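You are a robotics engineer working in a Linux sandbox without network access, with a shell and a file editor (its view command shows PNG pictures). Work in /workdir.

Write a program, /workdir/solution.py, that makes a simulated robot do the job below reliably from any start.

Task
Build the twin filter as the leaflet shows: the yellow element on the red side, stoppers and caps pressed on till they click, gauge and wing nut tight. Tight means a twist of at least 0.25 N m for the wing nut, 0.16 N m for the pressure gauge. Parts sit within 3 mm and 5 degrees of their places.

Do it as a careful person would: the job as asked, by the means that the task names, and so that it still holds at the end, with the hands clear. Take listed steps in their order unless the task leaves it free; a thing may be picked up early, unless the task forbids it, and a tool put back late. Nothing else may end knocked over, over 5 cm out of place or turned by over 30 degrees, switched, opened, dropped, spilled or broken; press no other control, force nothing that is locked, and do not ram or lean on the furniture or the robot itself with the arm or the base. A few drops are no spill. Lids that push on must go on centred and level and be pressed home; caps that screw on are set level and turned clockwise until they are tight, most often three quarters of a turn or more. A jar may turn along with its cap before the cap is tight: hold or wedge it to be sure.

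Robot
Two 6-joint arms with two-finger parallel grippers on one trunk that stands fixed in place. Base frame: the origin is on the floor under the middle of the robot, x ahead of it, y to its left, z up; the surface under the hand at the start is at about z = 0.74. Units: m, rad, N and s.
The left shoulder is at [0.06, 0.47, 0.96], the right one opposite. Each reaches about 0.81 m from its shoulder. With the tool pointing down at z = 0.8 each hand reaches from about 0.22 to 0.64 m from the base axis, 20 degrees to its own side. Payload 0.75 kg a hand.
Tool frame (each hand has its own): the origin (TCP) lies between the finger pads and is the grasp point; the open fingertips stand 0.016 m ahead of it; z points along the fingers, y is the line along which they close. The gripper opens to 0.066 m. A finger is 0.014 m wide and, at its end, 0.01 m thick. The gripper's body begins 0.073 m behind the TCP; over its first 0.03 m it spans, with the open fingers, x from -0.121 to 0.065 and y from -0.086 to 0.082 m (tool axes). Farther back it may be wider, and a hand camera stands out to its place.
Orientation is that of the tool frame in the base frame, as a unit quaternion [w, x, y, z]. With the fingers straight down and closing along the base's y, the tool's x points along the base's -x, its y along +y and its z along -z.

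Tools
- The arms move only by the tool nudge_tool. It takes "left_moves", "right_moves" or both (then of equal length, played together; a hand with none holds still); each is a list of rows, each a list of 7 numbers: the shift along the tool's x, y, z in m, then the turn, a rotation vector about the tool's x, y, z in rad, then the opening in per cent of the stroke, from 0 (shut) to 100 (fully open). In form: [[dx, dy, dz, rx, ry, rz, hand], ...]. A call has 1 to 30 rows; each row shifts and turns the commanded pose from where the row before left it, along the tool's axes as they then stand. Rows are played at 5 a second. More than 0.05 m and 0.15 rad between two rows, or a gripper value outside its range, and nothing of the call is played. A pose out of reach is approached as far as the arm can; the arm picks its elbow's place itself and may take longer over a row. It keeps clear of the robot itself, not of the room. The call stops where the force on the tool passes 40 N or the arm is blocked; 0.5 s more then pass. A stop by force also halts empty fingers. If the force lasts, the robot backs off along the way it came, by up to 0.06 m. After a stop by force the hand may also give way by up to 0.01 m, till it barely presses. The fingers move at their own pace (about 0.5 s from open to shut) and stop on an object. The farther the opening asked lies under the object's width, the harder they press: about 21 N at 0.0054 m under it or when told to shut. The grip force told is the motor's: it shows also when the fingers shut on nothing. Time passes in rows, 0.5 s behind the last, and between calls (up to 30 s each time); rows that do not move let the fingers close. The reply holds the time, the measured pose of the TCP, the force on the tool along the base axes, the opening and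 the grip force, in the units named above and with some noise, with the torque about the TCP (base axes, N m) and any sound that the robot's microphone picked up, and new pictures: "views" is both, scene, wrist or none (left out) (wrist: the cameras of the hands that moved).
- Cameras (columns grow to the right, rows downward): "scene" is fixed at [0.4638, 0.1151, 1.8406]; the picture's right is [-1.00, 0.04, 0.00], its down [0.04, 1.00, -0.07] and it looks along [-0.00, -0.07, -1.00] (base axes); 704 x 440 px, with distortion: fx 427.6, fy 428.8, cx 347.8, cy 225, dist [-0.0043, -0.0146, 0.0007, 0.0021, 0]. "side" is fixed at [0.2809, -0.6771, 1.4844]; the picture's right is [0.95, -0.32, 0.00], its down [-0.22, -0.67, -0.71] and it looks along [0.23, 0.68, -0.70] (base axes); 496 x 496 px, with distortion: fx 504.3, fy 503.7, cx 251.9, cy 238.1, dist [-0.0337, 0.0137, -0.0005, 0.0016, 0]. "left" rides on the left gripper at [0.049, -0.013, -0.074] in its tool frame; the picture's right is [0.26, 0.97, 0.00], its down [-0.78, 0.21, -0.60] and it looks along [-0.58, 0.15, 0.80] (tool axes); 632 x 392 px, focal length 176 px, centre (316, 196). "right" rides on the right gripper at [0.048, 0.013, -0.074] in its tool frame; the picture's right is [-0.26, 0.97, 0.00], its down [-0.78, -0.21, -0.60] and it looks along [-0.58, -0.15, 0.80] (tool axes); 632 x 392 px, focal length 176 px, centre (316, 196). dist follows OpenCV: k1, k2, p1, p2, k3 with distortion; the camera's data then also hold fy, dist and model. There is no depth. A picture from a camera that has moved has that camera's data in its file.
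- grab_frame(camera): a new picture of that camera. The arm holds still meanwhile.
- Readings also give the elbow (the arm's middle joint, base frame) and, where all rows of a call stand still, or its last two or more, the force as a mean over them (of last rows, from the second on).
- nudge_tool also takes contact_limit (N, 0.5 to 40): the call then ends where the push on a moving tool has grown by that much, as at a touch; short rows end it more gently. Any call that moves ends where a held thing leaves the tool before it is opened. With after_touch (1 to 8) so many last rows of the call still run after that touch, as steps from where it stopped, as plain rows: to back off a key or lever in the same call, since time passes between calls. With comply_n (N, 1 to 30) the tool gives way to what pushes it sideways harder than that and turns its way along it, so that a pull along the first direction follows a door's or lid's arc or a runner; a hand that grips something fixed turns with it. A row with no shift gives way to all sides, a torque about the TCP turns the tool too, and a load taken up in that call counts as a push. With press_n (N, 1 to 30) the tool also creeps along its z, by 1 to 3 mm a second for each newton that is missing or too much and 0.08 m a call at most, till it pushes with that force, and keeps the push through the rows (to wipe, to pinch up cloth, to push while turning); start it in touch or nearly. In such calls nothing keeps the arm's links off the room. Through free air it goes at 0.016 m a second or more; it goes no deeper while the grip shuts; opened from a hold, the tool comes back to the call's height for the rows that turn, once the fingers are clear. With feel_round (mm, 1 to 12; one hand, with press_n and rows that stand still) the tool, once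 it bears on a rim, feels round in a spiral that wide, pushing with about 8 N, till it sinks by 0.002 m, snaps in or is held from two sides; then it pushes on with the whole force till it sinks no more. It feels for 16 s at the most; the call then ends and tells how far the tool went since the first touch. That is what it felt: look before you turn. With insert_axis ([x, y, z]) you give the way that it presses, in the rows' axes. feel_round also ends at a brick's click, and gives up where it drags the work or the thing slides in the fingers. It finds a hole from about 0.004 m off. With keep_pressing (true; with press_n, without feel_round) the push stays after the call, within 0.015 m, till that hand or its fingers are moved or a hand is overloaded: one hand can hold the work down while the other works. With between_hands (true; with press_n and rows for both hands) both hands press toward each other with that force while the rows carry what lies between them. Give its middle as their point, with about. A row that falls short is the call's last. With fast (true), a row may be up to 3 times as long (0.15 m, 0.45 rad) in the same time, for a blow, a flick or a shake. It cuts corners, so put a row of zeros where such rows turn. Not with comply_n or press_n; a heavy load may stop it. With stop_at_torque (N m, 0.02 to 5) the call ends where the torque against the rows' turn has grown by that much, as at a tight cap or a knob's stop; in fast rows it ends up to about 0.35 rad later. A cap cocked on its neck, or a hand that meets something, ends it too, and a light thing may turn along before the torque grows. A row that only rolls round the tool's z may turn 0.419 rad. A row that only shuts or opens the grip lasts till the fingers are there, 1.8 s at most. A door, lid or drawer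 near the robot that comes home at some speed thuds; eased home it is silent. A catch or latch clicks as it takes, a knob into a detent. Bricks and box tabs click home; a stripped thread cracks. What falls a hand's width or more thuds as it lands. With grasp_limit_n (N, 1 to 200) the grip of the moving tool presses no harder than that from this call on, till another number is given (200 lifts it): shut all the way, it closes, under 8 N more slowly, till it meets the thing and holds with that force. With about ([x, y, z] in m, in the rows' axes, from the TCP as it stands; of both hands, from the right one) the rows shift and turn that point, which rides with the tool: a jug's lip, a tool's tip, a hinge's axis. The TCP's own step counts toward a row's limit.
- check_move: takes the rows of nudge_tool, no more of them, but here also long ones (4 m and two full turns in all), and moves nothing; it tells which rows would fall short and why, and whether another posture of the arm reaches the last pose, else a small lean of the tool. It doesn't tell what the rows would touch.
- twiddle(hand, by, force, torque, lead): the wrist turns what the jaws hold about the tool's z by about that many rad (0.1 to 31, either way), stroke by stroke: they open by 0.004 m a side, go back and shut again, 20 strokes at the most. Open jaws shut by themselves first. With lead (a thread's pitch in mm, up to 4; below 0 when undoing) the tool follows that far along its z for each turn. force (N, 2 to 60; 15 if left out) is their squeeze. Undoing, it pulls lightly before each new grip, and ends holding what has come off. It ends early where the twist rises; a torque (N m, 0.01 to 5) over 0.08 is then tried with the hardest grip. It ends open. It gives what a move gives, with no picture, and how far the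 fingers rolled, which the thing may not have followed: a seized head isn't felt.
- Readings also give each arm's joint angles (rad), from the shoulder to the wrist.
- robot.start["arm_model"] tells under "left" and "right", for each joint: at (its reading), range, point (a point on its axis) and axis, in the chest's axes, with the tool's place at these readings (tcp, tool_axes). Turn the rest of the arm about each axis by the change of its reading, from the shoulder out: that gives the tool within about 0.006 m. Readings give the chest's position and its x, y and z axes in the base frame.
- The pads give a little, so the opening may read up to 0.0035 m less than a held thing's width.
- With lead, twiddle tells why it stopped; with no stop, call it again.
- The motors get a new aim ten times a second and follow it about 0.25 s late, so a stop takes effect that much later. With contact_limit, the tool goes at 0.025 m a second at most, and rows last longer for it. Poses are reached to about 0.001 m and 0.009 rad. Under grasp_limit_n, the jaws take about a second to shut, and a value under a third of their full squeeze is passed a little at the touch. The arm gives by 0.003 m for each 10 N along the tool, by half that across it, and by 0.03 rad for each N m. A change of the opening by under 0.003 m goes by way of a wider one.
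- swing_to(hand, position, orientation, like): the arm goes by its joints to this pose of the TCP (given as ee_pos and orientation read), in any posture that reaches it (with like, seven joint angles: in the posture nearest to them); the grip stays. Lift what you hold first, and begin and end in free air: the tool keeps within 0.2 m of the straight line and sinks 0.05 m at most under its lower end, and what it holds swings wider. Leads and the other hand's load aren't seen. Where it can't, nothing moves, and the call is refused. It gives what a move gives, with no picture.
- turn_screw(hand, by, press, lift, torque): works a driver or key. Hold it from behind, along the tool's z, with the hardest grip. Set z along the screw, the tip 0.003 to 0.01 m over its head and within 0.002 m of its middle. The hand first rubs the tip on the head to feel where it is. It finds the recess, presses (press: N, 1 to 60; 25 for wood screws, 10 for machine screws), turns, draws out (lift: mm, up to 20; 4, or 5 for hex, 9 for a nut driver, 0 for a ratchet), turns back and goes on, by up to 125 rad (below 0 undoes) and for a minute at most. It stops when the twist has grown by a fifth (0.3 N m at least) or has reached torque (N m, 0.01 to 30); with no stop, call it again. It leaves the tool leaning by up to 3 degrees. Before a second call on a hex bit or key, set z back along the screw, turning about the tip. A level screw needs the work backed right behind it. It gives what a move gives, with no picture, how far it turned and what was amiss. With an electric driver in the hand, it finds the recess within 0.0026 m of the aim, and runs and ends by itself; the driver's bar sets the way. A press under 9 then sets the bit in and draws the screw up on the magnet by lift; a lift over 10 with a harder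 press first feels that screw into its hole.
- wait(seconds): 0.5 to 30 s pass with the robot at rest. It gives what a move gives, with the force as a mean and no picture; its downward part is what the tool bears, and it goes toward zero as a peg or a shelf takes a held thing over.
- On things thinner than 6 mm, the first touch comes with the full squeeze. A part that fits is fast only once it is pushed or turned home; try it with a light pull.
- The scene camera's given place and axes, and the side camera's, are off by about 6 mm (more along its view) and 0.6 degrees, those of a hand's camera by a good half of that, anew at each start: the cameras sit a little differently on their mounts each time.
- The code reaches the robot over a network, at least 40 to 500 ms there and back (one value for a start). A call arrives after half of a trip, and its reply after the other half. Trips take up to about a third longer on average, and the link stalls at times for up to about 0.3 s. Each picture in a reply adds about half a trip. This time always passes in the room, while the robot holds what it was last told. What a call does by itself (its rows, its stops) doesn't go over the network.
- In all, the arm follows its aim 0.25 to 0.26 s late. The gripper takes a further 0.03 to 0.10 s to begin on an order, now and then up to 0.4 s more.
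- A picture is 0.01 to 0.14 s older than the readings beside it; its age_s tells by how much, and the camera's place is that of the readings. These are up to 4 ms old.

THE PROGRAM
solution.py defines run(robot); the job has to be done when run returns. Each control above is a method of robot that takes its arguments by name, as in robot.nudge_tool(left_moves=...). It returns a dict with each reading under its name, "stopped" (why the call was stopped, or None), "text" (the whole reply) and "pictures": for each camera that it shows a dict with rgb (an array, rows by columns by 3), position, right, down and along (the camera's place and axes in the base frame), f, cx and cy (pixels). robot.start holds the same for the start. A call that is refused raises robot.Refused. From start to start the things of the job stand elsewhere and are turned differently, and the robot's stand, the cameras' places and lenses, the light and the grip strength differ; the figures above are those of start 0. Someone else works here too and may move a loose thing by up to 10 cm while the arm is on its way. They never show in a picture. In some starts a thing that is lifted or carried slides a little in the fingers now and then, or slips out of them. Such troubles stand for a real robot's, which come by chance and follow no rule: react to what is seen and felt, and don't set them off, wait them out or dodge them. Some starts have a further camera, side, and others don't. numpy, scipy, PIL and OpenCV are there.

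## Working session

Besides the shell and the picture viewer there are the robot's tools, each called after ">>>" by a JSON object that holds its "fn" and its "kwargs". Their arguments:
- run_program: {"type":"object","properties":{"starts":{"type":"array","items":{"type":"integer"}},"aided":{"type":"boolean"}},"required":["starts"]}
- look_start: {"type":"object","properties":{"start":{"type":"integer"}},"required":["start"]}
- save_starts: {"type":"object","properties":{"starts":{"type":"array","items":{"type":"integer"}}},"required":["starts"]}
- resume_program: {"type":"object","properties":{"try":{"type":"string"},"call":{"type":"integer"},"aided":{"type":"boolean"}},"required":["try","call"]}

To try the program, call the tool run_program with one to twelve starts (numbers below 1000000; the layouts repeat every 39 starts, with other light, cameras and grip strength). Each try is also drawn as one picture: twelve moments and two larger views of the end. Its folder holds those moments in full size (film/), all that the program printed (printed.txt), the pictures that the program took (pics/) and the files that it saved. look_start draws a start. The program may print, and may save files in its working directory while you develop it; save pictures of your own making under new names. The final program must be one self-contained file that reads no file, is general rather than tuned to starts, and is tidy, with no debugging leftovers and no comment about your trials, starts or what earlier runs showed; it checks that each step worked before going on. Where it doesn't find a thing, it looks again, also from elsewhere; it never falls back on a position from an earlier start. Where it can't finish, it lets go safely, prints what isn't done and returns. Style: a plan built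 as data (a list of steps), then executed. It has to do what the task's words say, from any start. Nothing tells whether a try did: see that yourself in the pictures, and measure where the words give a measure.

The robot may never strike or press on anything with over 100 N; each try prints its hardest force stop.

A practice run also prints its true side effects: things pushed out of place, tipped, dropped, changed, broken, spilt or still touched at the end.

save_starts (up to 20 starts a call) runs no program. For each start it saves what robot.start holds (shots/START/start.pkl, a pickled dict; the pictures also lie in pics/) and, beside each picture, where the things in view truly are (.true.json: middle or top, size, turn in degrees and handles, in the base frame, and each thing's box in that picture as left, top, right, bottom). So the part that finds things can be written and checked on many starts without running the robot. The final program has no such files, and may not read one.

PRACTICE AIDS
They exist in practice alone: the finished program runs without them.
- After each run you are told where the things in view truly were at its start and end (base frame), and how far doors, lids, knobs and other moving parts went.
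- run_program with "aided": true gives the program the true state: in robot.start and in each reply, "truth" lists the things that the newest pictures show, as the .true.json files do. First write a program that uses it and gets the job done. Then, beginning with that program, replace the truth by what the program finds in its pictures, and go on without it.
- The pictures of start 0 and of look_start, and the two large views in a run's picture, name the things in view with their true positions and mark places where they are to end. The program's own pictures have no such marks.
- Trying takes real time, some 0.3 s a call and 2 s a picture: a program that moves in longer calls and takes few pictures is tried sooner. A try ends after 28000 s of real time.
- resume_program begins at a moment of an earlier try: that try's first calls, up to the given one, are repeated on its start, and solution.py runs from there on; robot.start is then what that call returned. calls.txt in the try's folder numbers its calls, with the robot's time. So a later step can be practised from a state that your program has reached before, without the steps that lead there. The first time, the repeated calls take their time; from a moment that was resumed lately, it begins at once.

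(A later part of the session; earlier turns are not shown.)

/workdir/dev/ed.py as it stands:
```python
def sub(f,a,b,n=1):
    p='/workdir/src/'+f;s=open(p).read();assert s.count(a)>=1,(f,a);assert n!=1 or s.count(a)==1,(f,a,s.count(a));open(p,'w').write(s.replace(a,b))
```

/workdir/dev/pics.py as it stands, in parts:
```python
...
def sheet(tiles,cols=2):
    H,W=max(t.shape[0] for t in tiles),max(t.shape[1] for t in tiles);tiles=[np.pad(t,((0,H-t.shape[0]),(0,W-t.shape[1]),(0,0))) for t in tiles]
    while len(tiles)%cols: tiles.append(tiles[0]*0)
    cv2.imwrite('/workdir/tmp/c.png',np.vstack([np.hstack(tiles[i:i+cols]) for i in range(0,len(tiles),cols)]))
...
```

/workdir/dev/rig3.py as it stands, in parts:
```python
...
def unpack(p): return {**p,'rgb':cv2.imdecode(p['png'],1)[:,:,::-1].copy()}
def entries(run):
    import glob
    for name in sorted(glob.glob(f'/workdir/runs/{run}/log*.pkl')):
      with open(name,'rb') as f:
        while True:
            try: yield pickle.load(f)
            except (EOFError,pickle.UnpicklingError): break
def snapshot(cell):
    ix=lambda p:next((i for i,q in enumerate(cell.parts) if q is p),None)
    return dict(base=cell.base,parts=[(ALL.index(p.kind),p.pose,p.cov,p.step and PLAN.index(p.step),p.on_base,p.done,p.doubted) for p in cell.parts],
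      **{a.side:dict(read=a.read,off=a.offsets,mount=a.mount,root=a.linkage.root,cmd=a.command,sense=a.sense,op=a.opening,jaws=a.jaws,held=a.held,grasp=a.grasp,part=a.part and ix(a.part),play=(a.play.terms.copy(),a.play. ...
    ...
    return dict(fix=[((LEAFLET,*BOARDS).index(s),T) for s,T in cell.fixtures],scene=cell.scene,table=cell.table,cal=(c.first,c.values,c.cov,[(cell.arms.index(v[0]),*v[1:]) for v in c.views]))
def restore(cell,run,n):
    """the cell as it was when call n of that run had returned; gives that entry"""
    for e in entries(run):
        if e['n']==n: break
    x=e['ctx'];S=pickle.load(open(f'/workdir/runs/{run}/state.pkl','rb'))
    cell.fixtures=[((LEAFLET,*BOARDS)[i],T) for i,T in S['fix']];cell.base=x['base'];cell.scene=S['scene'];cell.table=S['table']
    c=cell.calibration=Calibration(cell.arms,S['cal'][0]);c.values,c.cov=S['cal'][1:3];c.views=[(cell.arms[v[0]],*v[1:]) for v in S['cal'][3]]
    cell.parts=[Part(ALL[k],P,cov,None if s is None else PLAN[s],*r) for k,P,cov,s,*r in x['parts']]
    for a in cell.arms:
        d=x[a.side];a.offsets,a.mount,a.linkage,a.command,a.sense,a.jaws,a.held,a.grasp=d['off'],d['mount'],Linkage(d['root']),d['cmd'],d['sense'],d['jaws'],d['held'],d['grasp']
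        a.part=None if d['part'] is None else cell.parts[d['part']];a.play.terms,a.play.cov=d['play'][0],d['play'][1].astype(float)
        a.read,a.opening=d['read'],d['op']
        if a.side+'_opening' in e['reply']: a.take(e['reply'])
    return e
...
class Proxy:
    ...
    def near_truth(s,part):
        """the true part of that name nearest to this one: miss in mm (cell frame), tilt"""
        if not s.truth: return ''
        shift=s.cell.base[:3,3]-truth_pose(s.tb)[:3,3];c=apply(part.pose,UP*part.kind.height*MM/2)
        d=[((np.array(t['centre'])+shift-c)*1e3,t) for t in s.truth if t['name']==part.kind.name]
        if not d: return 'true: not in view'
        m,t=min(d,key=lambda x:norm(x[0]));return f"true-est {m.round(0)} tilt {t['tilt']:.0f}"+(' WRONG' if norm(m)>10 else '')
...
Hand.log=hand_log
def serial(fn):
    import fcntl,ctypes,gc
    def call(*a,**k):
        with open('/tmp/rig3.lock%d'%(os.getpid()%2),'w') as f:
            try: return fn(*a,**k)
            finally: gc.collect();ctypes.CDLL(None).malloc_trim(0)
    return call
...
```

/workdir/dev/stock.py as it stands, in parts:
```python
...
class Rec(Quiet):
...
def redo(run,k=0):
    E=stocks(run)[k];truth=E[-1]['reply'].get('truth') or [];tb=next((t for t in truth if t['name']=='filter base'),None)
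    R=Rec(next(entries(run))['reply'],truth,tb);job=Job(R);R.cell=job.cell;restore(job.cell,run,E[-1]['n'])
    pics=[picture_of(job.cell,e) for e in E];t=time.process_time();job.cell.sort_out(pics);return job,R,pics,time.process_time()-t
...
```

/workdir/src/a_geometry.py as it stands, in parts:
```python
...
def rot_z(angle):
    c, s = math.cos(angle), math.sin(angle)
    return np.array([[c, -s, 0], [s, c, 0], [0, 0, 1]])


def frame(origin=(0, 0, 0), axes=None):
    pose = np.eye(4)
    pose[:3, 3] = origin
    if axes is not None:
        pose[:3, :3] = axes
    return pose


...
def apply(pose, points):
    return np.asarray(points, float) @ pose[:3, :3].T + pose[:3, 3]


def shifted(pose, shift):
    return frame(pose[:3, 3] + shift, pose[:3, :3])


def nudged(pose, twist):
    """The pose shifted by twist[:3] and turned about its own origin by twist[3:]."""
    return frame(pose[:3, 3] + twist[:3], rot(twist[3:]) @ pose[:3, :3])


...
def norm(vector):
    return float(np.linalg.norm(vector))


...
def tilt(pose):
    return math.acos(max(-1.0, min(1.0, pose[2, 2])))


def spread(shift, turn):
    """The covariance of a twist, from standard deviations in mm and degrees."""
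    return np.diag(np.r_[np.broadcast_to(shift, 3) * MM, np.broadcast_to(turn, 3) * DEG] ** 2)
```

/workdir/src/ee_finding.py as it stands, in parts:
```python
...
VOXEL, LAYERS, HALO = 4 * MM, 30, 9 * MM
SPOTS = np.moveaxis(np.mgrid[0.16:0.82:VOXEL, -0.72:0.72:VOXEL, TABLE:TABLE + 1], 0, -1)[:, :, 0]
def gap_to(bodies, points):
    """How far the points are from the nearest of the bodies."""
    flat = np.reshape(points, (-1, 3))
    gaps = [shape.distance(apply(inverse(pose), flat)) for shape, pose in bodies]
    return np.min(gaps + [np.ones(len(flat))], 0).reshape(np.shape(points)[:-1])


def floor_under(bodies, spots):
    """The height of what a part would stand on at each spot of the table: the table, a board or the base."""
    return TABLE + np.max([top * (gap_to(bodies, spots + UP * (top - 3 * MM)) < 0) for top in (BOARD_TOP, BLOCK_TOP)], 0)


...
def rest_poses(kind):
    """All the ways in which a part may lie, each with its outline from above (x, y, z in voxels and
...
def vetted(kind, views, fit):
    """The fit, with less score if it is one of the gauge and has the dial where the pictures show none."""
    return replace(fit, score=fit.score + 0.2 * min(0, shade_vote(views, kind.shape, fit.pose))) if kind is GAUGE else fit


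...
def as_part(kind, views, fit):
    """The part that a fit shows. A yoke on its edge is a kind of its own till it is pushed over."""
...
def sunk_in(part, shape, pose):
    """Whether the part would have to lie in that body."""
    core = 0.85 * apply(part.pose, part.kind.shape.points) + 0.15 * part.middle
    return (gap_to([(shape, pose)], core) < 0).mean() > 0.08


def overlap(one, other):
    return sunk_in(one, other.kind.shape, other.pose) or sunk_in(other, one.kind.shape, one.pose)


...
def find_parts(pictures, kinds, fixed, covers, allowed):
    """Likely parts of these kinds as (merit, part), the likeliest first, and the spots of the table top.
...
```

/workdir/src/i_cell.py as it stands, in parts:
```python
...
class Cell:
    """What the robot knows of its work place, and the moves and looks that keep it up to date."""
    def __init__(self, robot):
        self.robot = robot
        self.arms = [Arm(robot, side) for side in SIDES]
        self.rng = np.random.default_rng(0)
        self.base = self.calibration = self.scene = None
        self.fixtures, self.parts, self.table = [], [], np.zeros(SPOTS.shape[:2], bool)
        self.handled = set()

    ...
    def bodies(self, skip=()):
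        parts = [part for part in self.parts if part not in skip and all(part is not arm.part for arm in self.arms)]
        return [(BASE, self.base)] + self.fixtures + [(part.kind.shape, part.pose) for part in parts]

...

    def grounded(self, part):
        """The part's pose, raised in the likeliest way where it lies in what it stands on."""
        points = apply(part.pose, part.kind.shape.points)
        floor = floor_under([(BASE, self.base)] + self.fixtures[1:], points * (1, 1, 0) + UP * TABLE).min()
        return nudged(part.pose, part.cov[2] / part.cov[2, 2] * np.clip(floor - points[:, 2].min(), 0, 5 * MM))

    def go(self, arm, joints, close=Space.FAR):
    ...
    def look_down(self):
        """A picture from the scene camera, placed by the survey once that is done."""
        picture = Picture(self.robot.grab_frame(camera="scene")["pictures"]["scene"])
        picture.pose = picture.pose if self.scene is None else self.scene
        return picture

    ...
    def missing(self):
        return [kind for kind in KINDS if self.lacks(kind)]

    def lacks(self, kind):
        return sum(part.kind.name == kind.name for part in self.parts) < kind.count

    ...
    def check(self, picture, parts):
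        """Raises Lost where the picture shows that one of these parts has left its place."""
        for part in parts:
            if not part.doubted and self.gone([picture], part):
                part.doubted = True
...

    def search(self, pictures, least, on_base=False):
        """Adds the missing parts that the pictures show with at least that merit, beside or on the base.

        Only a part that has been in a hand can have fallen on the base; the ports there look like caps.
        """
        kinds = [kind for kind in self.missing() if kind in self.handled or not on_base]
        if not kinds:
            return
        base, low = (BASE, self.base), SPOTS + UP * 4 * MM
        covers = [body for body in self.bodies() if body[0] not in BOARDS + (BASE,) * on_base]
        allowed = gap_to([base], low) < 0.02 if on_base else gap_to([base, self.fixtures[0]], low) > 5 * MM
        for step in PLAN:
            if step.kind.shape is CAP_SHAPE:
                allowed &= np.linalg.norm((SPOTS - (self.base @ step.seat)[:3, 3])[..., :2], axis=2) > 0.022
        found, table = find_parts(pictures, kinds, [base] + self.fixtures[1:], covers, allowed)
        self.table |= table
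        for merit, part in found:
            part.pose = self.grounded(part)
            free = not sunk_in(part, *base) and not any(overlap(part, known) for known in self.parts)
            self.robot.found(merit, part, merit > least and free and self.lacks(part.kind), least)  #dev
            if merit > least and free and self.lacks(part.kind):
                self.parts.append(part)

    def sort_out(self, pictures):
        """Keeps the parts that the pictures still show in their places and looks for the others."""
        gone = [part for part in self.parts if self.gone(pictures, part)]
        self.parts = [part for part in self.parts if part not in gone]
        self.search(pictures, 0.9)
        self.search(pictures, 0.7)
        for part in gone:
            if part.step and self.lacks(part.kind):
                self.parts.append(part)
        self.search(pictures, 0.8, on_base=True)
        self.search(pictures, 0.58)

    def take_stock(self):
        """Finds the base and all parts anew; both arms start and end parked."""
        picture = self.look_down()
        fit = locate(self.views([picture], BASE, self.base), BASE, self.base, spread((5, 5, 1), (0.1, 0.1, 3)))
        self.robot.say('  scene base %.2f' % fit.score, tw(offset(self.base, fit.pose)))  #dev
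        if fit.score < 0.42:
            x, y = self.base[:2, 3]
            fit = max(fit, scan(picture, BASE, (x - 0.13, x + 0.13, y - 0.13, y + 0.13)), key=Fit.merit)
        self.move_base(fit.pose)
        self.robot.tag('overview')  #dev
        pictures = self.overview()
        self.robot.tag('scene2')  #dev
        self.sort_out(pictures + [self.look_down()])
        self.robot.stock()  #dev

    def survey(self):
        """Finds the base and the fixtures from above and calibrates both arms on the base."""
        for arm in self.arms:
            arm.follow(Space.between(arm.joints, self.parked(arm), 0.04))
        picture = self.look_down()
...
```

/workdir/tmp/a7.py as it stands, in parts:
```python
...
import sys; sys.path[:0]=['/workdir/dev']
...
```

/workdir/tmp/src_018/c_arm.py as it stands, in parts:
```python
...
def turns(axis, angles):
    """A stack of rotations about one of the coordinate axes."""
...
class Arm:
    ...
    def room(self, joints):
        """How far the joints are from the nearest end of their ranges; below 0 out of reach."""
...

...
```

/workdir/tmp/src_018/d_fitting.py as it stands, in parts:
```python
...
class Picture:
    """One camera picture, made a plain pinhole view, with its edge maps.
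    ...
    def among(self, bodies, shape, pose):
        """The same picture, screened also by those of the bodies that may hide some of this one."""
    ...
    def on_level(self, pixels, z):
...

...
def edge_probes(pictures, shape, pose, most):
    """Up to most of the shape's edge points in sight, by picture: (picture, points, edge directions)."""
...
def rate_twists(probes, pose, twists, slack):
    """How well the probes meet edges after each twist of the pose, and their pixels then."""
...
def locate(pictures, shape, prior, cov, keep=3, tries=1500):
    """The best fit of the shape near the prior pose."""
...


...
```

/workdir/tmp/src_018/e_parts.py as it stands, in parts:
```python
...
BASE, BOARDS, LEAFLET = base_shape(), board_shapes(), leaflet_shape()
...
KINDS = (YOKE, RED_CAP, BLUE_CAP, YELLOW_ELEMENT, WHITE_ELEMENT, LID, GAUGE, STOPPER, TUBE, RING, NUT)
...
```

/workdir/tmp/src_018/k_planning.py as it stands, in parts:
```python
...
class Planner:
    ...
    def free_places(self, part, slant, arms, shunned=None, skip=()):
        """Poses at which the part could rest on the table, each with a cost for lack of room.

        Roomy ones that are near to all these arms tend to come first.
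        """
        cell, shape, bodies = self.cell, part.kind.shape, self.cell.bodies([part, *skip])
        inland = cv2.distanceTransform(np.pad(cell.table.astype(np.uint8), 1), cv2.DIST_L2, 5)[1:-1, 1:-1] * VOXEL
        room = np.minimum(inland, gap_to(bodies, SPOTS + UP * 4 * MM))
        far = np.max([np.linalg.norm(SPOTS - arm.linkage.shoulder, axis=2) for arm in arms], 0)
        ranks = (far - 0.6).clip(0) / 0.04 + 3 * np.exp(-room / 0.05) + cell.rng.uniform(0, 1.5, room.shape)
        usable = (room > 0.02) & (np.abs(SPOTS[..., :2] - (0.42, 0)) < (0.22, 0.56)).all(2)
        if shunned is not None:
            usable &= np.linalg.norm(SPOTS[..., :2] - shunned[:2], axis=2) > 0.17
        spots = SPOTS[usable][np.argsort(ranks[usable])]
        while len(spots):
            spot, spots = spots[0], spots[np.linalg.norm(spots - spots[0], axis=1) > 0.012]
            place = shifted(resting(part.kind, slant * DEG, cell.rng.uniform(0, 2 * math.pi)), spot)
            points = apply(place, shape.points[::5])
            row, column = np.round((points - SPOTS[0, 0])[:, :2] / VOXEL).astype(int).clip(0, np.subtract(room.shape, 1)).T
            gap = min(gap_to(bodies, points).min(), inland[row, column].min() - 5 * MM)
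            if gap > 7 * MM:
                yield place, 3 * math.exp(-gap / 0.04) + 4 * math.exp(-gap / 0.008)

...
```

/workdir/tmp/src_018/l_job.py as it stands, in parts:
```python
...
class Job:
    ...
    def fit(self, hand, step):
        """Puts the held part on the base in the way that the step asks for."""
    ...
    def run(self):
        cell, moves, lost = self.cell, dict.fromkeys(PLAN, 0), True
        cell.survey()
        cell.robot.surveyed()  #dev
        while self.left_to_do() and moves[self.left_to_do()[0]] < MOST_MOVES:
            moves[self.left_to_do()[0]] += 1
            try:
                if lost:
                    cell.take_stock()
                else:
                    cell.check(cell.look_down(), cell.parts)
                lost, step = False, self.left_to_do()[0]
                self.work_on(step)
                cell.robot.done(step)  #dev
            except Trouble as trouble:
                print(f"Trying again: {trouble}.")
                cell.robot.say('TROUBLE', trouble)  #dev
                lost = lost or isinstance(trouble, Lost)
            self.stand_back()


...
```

View /workdir/tmp/c.png

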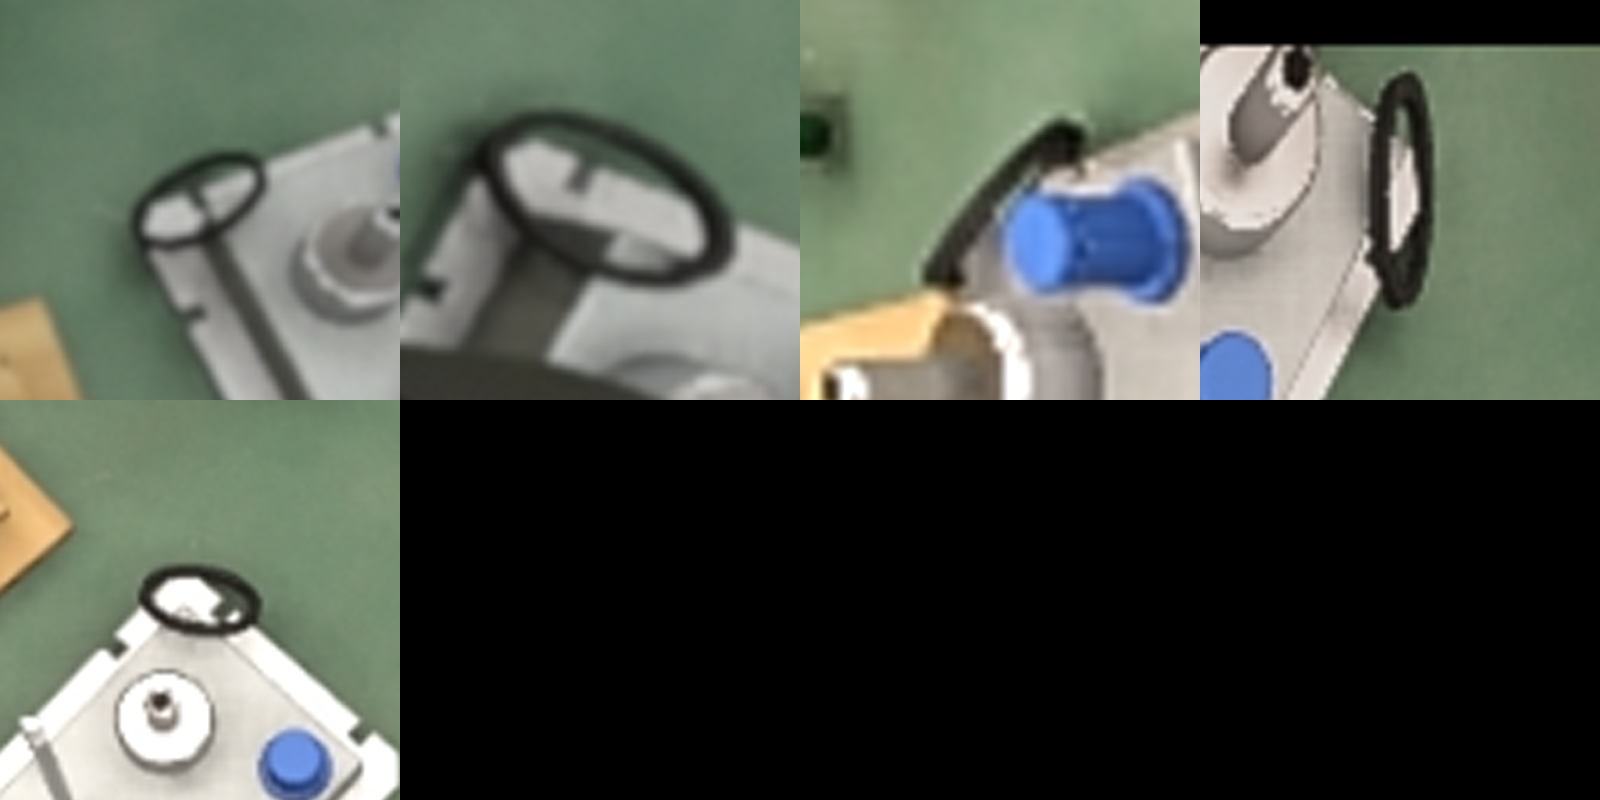

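```bash
cd /workdir/dev; cat > ../tmp/a8.py <<'E'
import sys; sys.path[:0]=['/workdir/dev']
from rig3 import *
import pics as PP
T=[]
for a in sys.argv[1:]:
    run,n0,n1=a.split(':');P={}
    for e in entries(run):
        if e['n']>int(n1): break
        if 'scene' in e['reply'].get('pictures',{}) and e['n']>0: P[0 if e['n']<=int(n0) else 1]=e
    A,B=[Picture(unpack(P[i]['reply']['pictures']['scene'])) for i in (0,1)]
    d=np.linalg.norm(cv2.GaussianBlur(B.tones-A.tones,(0,0),1),axis=2);print(a,P[0]['n'],P[1]['n'],np.percentile(d,[50,90,99,99.9]).round(1))
    im=(B.rgb[:,:,::-1]*0.6).astype(np.uint8);im[d>7]=(0,160,160);im[d>14]=(0,0,255);T.append(im)
PP.sheet(T,2)
E
python ../tmp/a8.py 018_start45:60:80 018_start45:80:134 018_start78:468:505 018_start107:934:965 018_start42:810:842 018_start53:396:416
```

```text
018_start45:60:80 60 80 [ 0.5  1.   5.2 42.2]
018_start45:80:134 80 134 [ 0.5  0.9  6.9 59.4]
018_start78:468:505 468 505 [ 0.4  0.8  1.3 37.5]
018_start107:934:965 934 965 [ 0.4  0.7  2.9 44.6]
018_start42:810:842 810 827 [ 0.5  0.9  2.6 66.3]
018_start53:396:416 396 416 [ 0.4  0.7  9.5 43.3]
```

View /workdir/tmp/c.png

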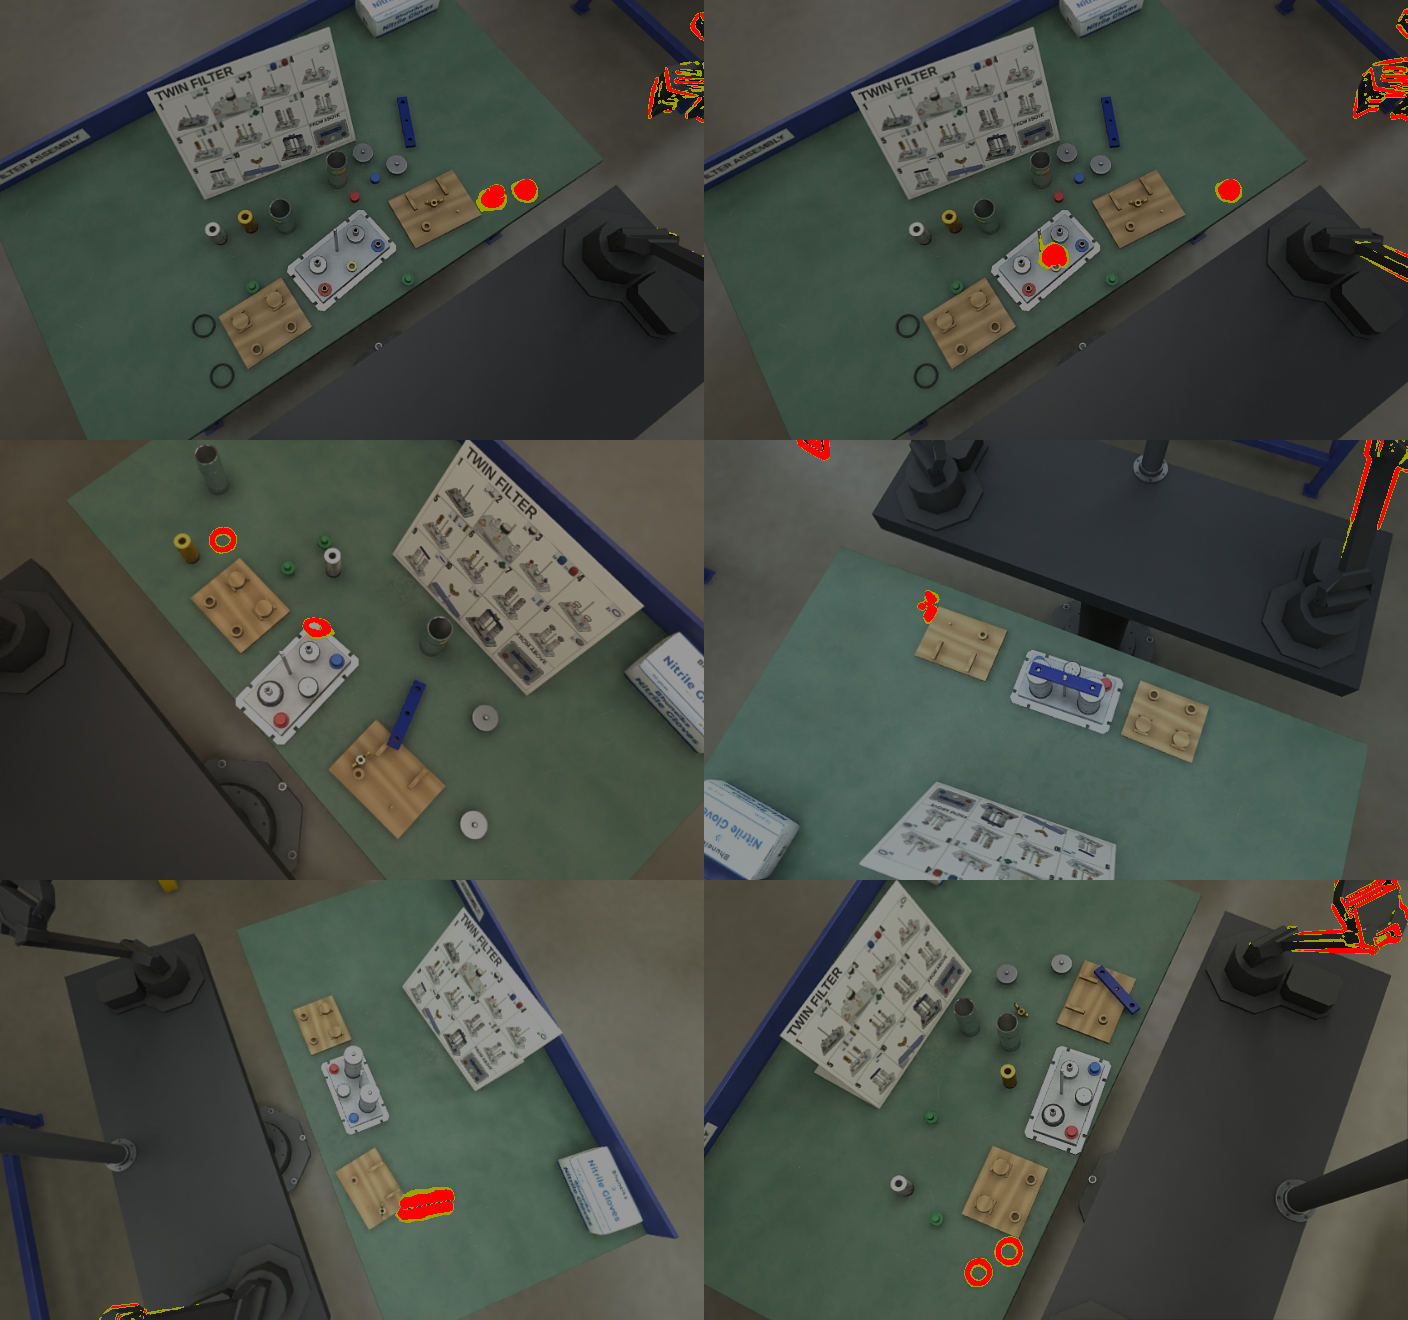

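```bash
cd /workdir/dev; cat >> ../src/ee_finding.py <<'E'


def changed_patches(before, now, table):
    """The pixels of the largest patches of the table in which two scene pictures differ."""
    apart = np.linalg.norm(cv2.GaussianBlur(now.tones - before.tones, (0, 0), 1), axis=2)
    outlines, patches = cv2.findContours((apart > 14).astype(np.uint8), cv2.RETR_EXTERNAL, cv2.CHAIN_APPROX_SIMPLE)[0], []
    for outline in outlines:
        pixels = np.argwhere(cv2.fillConvexPoly(np.zeros(apart.shape, np.uint8), cv2.convexHull(outline), 1))[:, ::-1]
        if len(pixels) > 30 and value_at(table, now.on_level(pixels, TABLE)).any():
            patches.append(pixels)
    return sorted(patches, key=len, reverse=True)[:4]


def fit_in_patch(kind, pictures, bodies, pixels):
    """The best fits of a part that leans in any way on anything, behind these pixels of the last picture."""
    rng, shape, rests, starts = np.random.default_rng(0), kind.shape, rest_poses(kind), []
    spots = pictures[-1].on_level(rng.choice(pixels, 6000), TABLE + 0.2 * rng.uniform(0.1, 1, (6000, 1)) ** 2)
    gaps = np.minimum(gap_to(bodies, spots), spots[:, 2] - TABLE)
    spots = spots[(gaps > -8 * MM) & (gaps < shape.reach)][:700]
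    centre = np.median(spots, 0)
    views = [picture.among(bodies, shape, frame(centre - shape.middle)) for picture in pictures]
    for index in range(140):
        axes = rot(rng.normal(size=3) * 20 * DEG * (index >= len(rests))) @ rests[index % len(rests)][0][:3, :3]
        pose = frame(centre - axes @ shape.middle, axes)
        probes = edge_probes(views, shape, pose, 120)
        if probes:
            scores = rate_twists(probes, pose, np.c_[spots - centre, 0 * spots], 3)[0]
            starts.append((scores.max(), shifted(pose, spots[scores.argmax()] - centre)))
    starts = [pose for _, pose in sorted(starts, key=lambda start: -start[0])[:10]]
    fits = [vetted(kind, views, locate(views, shape, pose, spread(5, 12), 1, 400)) for pose in starts]
    return [(fit.merit() / math.sqrt(max(each.count for each in fits) + 1) + 0.65, as_part(kind, views, fit)) for fit in fits]
E
python - <<'E'
from ed import sub
sub('ee_finding.py','''def floor_under(''','''def value_at(chart, points):
    """What a chart of the table's spots holds under these points."""
    cells = np.round((points - SPOTS[0, 0])[..., :2] / VOXEL).astype(int).clip(0, np.subtract(chart.shape, 1))
    return chart[cells[..., 0], cells[..., 1]]


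def floor_under(''')
s=open('/workdir/src/i_cell.py').read()
a=s.index("        found, table = find_parts(");b=s.index("    def take_stock(")
s=s[:a]+'''        found, table = find_parts(pictures, kinds, [base] + self.fixtures[1:], covers, allowed)
        self.table |= table
        self.admit(found, least)

    def search_changes(self, pictures, least):
        """Adds the missing parts that lie where the last picture, from the scene camera, differs from the earlier one."""
        patches = changed_patches(self.earlier, pictures[-1], self.table) if self.earlier else []
        self.admit([entry for kind in self.missing() for pixels in patches
                    for entry in fit_in_patch(kind, pictures, self.bodies(), pixels)], least)

    def admit(self, found, least):
        """Takes in the best of the found parts that are missing and could lie as they were found."""
        found = [(merit - 0.12 * min(2, self.misses_at(part)), part) for merit, part in found]
        for merit, part in sorted(found, key=lambda entry: -entry[0]):
            part.pose = self.grounded(part)
            free = not sunk_in(part, BASE, self.base) and not any(overlap(part, known) for known in self.parts)
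            self.robot.found(merit, part, merit > least and free and self.lacks(part.kind), least)  #dev
            if merit > least and free and self.lacks(part.kind):
                self.parts.append(part)

    def misses_at(self, part):
        return sum(miss.kind is part.kind and norm(miss.middle - part.middle) < 0.012 for miss in self.misses)

    def give_up(self, part):
        """Forgets a part that was not to be had as it was thought to lie, so that it is looked for anew."""
        self.parts.remove(part)
        self.misses.append(part)

    def sort_out(self, pictures):
        """Keeps the parts that the pictures still show in their places and looks for the others."""
        gone = [part for part in self.parts if self.gone(pictures, part)]
        self.parts = [part for part in self.parts if part not in gone]
        self.search(pictures, 0.9)
        self.search_changes(pictures, 0.8)
        self.search(pictures, 0.7)
        for part in gone:
            if part.step and self.lacks(part.kind):
                self.parts.append(part)
        self.search(pictures, 0.8, on_base=True)
        self.search(pictures, 0.58)
        self.earlier = self.earlier or pictures[-1]
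        if self.missing():
            self.misses.clear()

    def glance(self):
        """Checks from above that all parts are in their places and keeps that picture, to tell changes by."""
        picture = self.look_down()
        self.check(picture, self.parts)
        self.earlier = picture

'''+s[b:]
s=s.replace("self.base = self.calibration = self.scene = None","self.base = self.calibration = self.scene = self.earlier = None").replace("self.handled = set()","self.handled, self.misses = set(), []")
open('/workdir/src/i_cell.py','w').write(s)
sub('l_job.py','cell.check(cell.look_down(), cell.parts)','cell.glance()')
# rig: restore the earlier picture and the handled kinds
s=open('rig3.py').read()
s=s.replace("""    for e in entries(run):
        if e['n']==n: break
""","""    early=None
    for e in entries(run):
        if e['n']>0 and 'scene' in e['reply'].get('pictures',{}) and e['n']<n and e['n']==e['ctx'].get('early',-1): early=e
        if e['n']==n: break
    cell.handled=set(KINDS) if e['n']>70 else set()
    for x in entries(run):
        if x['n']==(e['ctx'].get('early') or EARLY.get(run,-1)): cell.earlier=Picture(unpack(x['reply']['pictures']['scene']))
        if x['n']>=n: break
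""").replace("    early=None\n","").replace("        if e['n']>0 and 'scene' in e['reply'].get('pictures',{}) and e['n']<n and e['n']==e['ctx'].get('early',-1): early=e\n","")
s=s.replace("def restore(","EARLY={}\ndef restore(").replace("return dict(base=cell.base,","return dict(early=getattr(cell.earlier,'n',None),base=cell.base,")
s=s.replace("def serial(fn):","_look_down=Cell.look_down\ndef look_down(cell):\n    p=_look_down(cell);p.n=cell.robot.n;return p\nCell.look_down=look_down\ndef serial(fn):")
open('rig3.py','w').write(s)
E
cat > ../tmp/a9.py <<'E'
"""only the search in changed patches, for a stock taking: run:k:early"""
import sys; sys.path[:0]=['/workdir/dev']
from stock import *
import rig3
for a in sys.argv[1:]:
    run,k,*early=a.split(':')
    if early: rig3.EARLY[run]=int(early[0])
    seen=[]
    Rec.found=lambda s,merit,part,take,least: seen.append(('TAKE' if take else 'skip',part.kind.name,'%.2f'%merit,(part.middle*1e3).round().tolist(),round(tilt(part.pose)/DEG),s.near_truth(part)))
    Cell.search=lambda *a,**k:None
    job,R,pics,t=redo(run,int(k));print(a,'%.0fs'%t);last=[]
    for o in seen:
        if not any(norm(np.subtract(o[3],l[3]))<5 and abs(o[4]-l[4])<12 for l in last) and len(last)<4: print('    ',*o);last.append(o)
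E
python ../tmp/a9.py 018_start45:1:60 018_start45:2:60 018_start78:1:468 018_start107:2:934 018_start42:1:810 018_start53:1:396 018_start49:1:721
```

```text
018_start45:1:60 14s
     TAKE pressure gauge 1.04 [298.0, -470.0, 757.0] 179 
     skip pressure gauge 0.91 [297.0, -470.0, 747.0] 7 
     skip pressure gauge 0.89 [294.0, -473.0, 749.0] 51 
     skip pressure gauge 0.88 [295.0, -471.0, 748.0] 20 
018_start45:2:60 15s
     TAKE pressure gauge 0.86 [385.0, 4.0, 782.0] 20 
     skip pressure gauge 0.74 [386.0, -2.0, 782.0] 38 
     skip pressure gauge 0.71 [383.0, -2.0, 778.0] 31 
     skip pressure gauge 0.71 [386.0, -2.0, 773.0] 18 
018_start78:1:468 13s
     TAKE seal ring 0.94 [534.0, 128.0, 759.0] 41 
     skip seal ring 0.48 [491.0, 390.0, 746.0] 19 
     skip seal ring 0.44 [493.0, 391.0, 748.0] 6 
018_start107:2:934 8s
     TAKE wing nut 1.04 [329.0, -392.0, 748.0] 110 
     skip wing nut 0.86 [327.0, -389.0, 750.0] 167 
     skip wing nut 0.86 [329.0, -391.0, 745.0] 75 
     skip wing nut 0.81 [320.0, -399.0, 740.0] 160 
018_start42:1:810 10s
     TAKE blue yoke 0.98 [531.0, -433.0, 750.0] 4 
     skip blue yoke 0.87 [529.0, -432.0, 756.0] 12 
     skip blue yoke 0.77 [532.0, -436.0, 749.0] 154 
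     skip blue yoke 0.76 [530.0, -434.0, 751.0] 56 
018_start53:1:396 11s
     TAKE seal ring 1.12 [342.0, 419.0, 744.0] 4 
     skip seal ring 0.85 [323.0, 313.0, 738.0] 108 
     skip seal ring 0.69 [332.0, 323.0, 754.0] 71 
     skip seal ring 0.64 [308.0, 302.0, 766.0] 59 
018_start49:1:721 13s
     TAKE blue yoke 1.12 [394.0, -360.0, 746.0] 0 
     skip blue yoke 0.89 [361.0, -269.0, 741.0] 9 
     skip blue yoke 0.81 [361.0, -269.0, 740.0] 23 
     skip blue yoke 0.80 [353.0, -230.0, 746.0] 17 
```

```bash
cd /workdir/dev; python - <<'E'
from ed import sub
sub('ee_finding.py','''    rng, shape, rests, starts = np.random.default_rng(0), kind.shape, rest_poses(kind), []
''','''    rng, shape, starts = np.random.default_rng(0), kind.shape, []
''')
sub('ee_finding.py','''    for index in range(140):
        axes = rot(rng.normal(size=3) * 20 * DEG * (index >= len(rests))) @ rests[index % len(rests)][0][:3, :3]
''','''    for index, slant in enumerate(np.resize(kind.rests, 160)):
        axes = rot(rng.normal(size=3) * 30 * DEG * index / 160) @ rot_z(2.4 * index) @ turns(0, slant * DEG)
''')
sub('i_cell.py','''            free = not sunk_in(part, BASE, self.base) and not any(overlap(part, known) for known in self.parts)
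''','''            points = apply(part.pose, part.kind.shape.points)
            free = not ((points[:, 2] < self.floor(points) - 3 * MM).mean() > 0.2 or sunk_in(part, BASE, self.base)
                        or any(overlap(part, known) for known in self.parts))
''')
sub('i_cell.py','''        floor = floor_under([(BASE, self.base)] + self.fixtures[1:], points * (1, 1, 0) + UP * TABLE).min()
        return nudged(part.pose, part.cov[2] / part.cov[2, 2] * np.clip(floor - points[:, 2].min(), 0, 5 * MM))
''','''        depth = self.floor(points).min() - points[:, 2].min()
        return nudged(part.pose, part.cov[2] / part.cov[2, 2] * np.clip(depth, 0, 5 * MM))
''')
sub('i_cell.py','''    def grounded(self, part):''','''    def floor(self, points):
        """The height of the table, board or base under each point."""
        return floor_under([(BASE, self.base)] + self.fixtures[1:], points * (1, 1, 0) + UP * TABLE)

    def inland(self):
        """For each spot, how far it lies from the table's edge."""
        return cv2.distanceTransform(np.pad(self.table.astype(np.uint8), 1), cv2.DIST_L2, 5)[1:-1, 1:-1] * VOXEL

    def grounded(self, part):''')
sub('k_planning.py','''        inland = cv2.distanceTransform(np.pad(cell.table.astype(np.uint8), 1), cv2.DIST_L2, 5)[1:-1, 1:-1] * VOXEL
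''','''        inland = cell.inland()
''')
sub('k_planning.py','''            row, column = np.round((points - SPOTS[0, 0])[:, :2] / VOXEL).astype(int).clip(0, np.subtract(room.shape, 1)).T
            gap = min(gap_to(bodies, points).min(), inland[row, column].min() - 5 * MM)
''','''            gap = min(gap_to(bodies, points).min(), value_at(inland, points).min() - 5 * MM)
''')
E
python ../tmp/a9.py 018_start45:1:60 018_start45:2:60 018_start45:4:60 018_start78:1:468 018_start107:2:934 018_start42:1:810 018_start53:1:396 018_start49:1:721 | awk '/^018/{n=0} n++<3'; python ../tmp/a7.py 018_start45 2 390 0 787 | tail -12
```

```text
018_start45:1:60 14s
     TAKE pressure gauge 0.94 [297.0, -470.0, 747.0] 8 
     skip pressure gauge 0.89 [296.0, -472.0, 748.0] 23 
018_start45:2:60 17s
     skip pressure gauge 0.76 [386.0, -1.0, 782.0] 38 
     skip pressure gauge 0.71 [386.0, -1.0, 774.0] 17 
018_start45:4:60 2s
018_start78:1:468 16s
     TAKE seal ring 0.94 [534.0, 128.0, 759.0] 41 
     skip seal ring 0.48 [491.0, 390.0, 746.0] 19 
018_start107:2:934 9s
     TAKE wing nut 1.05 [329.0, -392.0, 748.0] 111 
     skip wing nut 0.86 [323.0, -386.0, 750.0] 153 
018_start42:1:810 9s
     TAKE blue yoke 0.97 [531.0, -433.0, 750.0] 4 
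     skip blue yoke 0.87 [529.0, -432.0, 756.0] 8 
018_start53:1:396 12s
     TAKE seal ring 1.12 [342.0, 419.0, 744.0] 4 
     skip seal ring 0.80 [324.0, 315.0, 740.0] 104 
018_start49:1:721 14s
     TAKE blue yoke 1.12 [394.0, -360.0, 746.0] 1 
     skip blue yoke 1.00 [394.0, -360.0, 751.0] 6 
   skip 0.9 pressure gauge 0.61 [301. 306. 762.] tilt 86 
   skip 0.9 pressure gauge 0.55 [301. 251. 763.] tilt 86 
   skip 0.9 pressure gauge 0.40 [498. 697. 760.] tilt 91 
   skip 0.7 pressure gauge 0.61 [301. 306. 762.] tilt 86 
   skip 0.7 pressure gauge 0.55 [301. 251. 763.] tilt 86 
   skip 0.7 pressure gauge 0.40 [498. 697. 760.] tilt 91 
   skip 0.8 pressure gauge 0.80 [408.  75. 785.] tilt 51 
   skip 0.8 pressure gauge 0.76 [363. 122. 766.] tilt 92 
   skip 0.8 pressure gauge 0.67 [385. 125. 765.] tilt 90 
   TAKE 0.58 pressure gauge 0.61 [301. 306. 762.] tilt 86 
   skip 0.58 pressure gauge 0.55 [301. 251. 763.] tilt 86 
   skip 0.58 pressure gauge 0.40 [498. 697. 760.] tilt 91 
```

View /workdir/tmp/c.png

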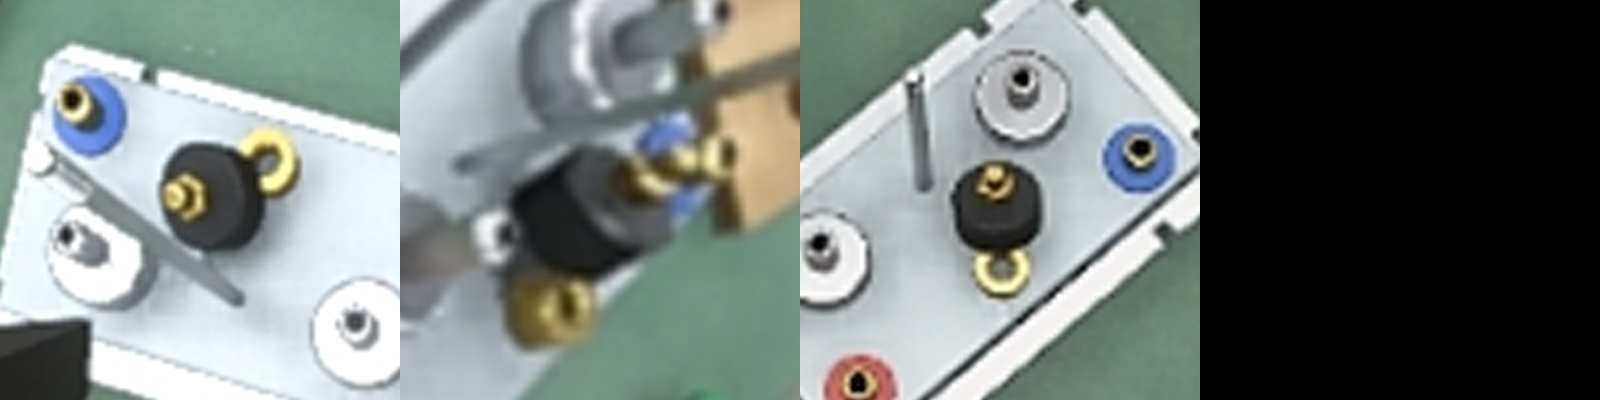

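```bash
cd /workdir; ls; wc -l src/*.py; cat solution.py | head -40
```

```text
dev
pics
runs
shots
solution.py
src
start0
tmp
   100 src/a_geometry.py
   114 src/b_shapes.py
   278 src/c_arm.py
   259 src/d_fitting.py
   201 src/e_parts.py
   285 src/ee_finding.py
   127 src/f_space.py
    62 src/g_calibration.py
   112 src/h_grasps.py
   306 src/i_cell.py
   391 src/j_handling.py
   158 src/k_planning.py
   182 src/l_job.py
  2575 total
import sys; sys.path[:0]=['/workdir/dev','/workdir/src']
import rig3
def run(robot): rig3.main(robot)
```

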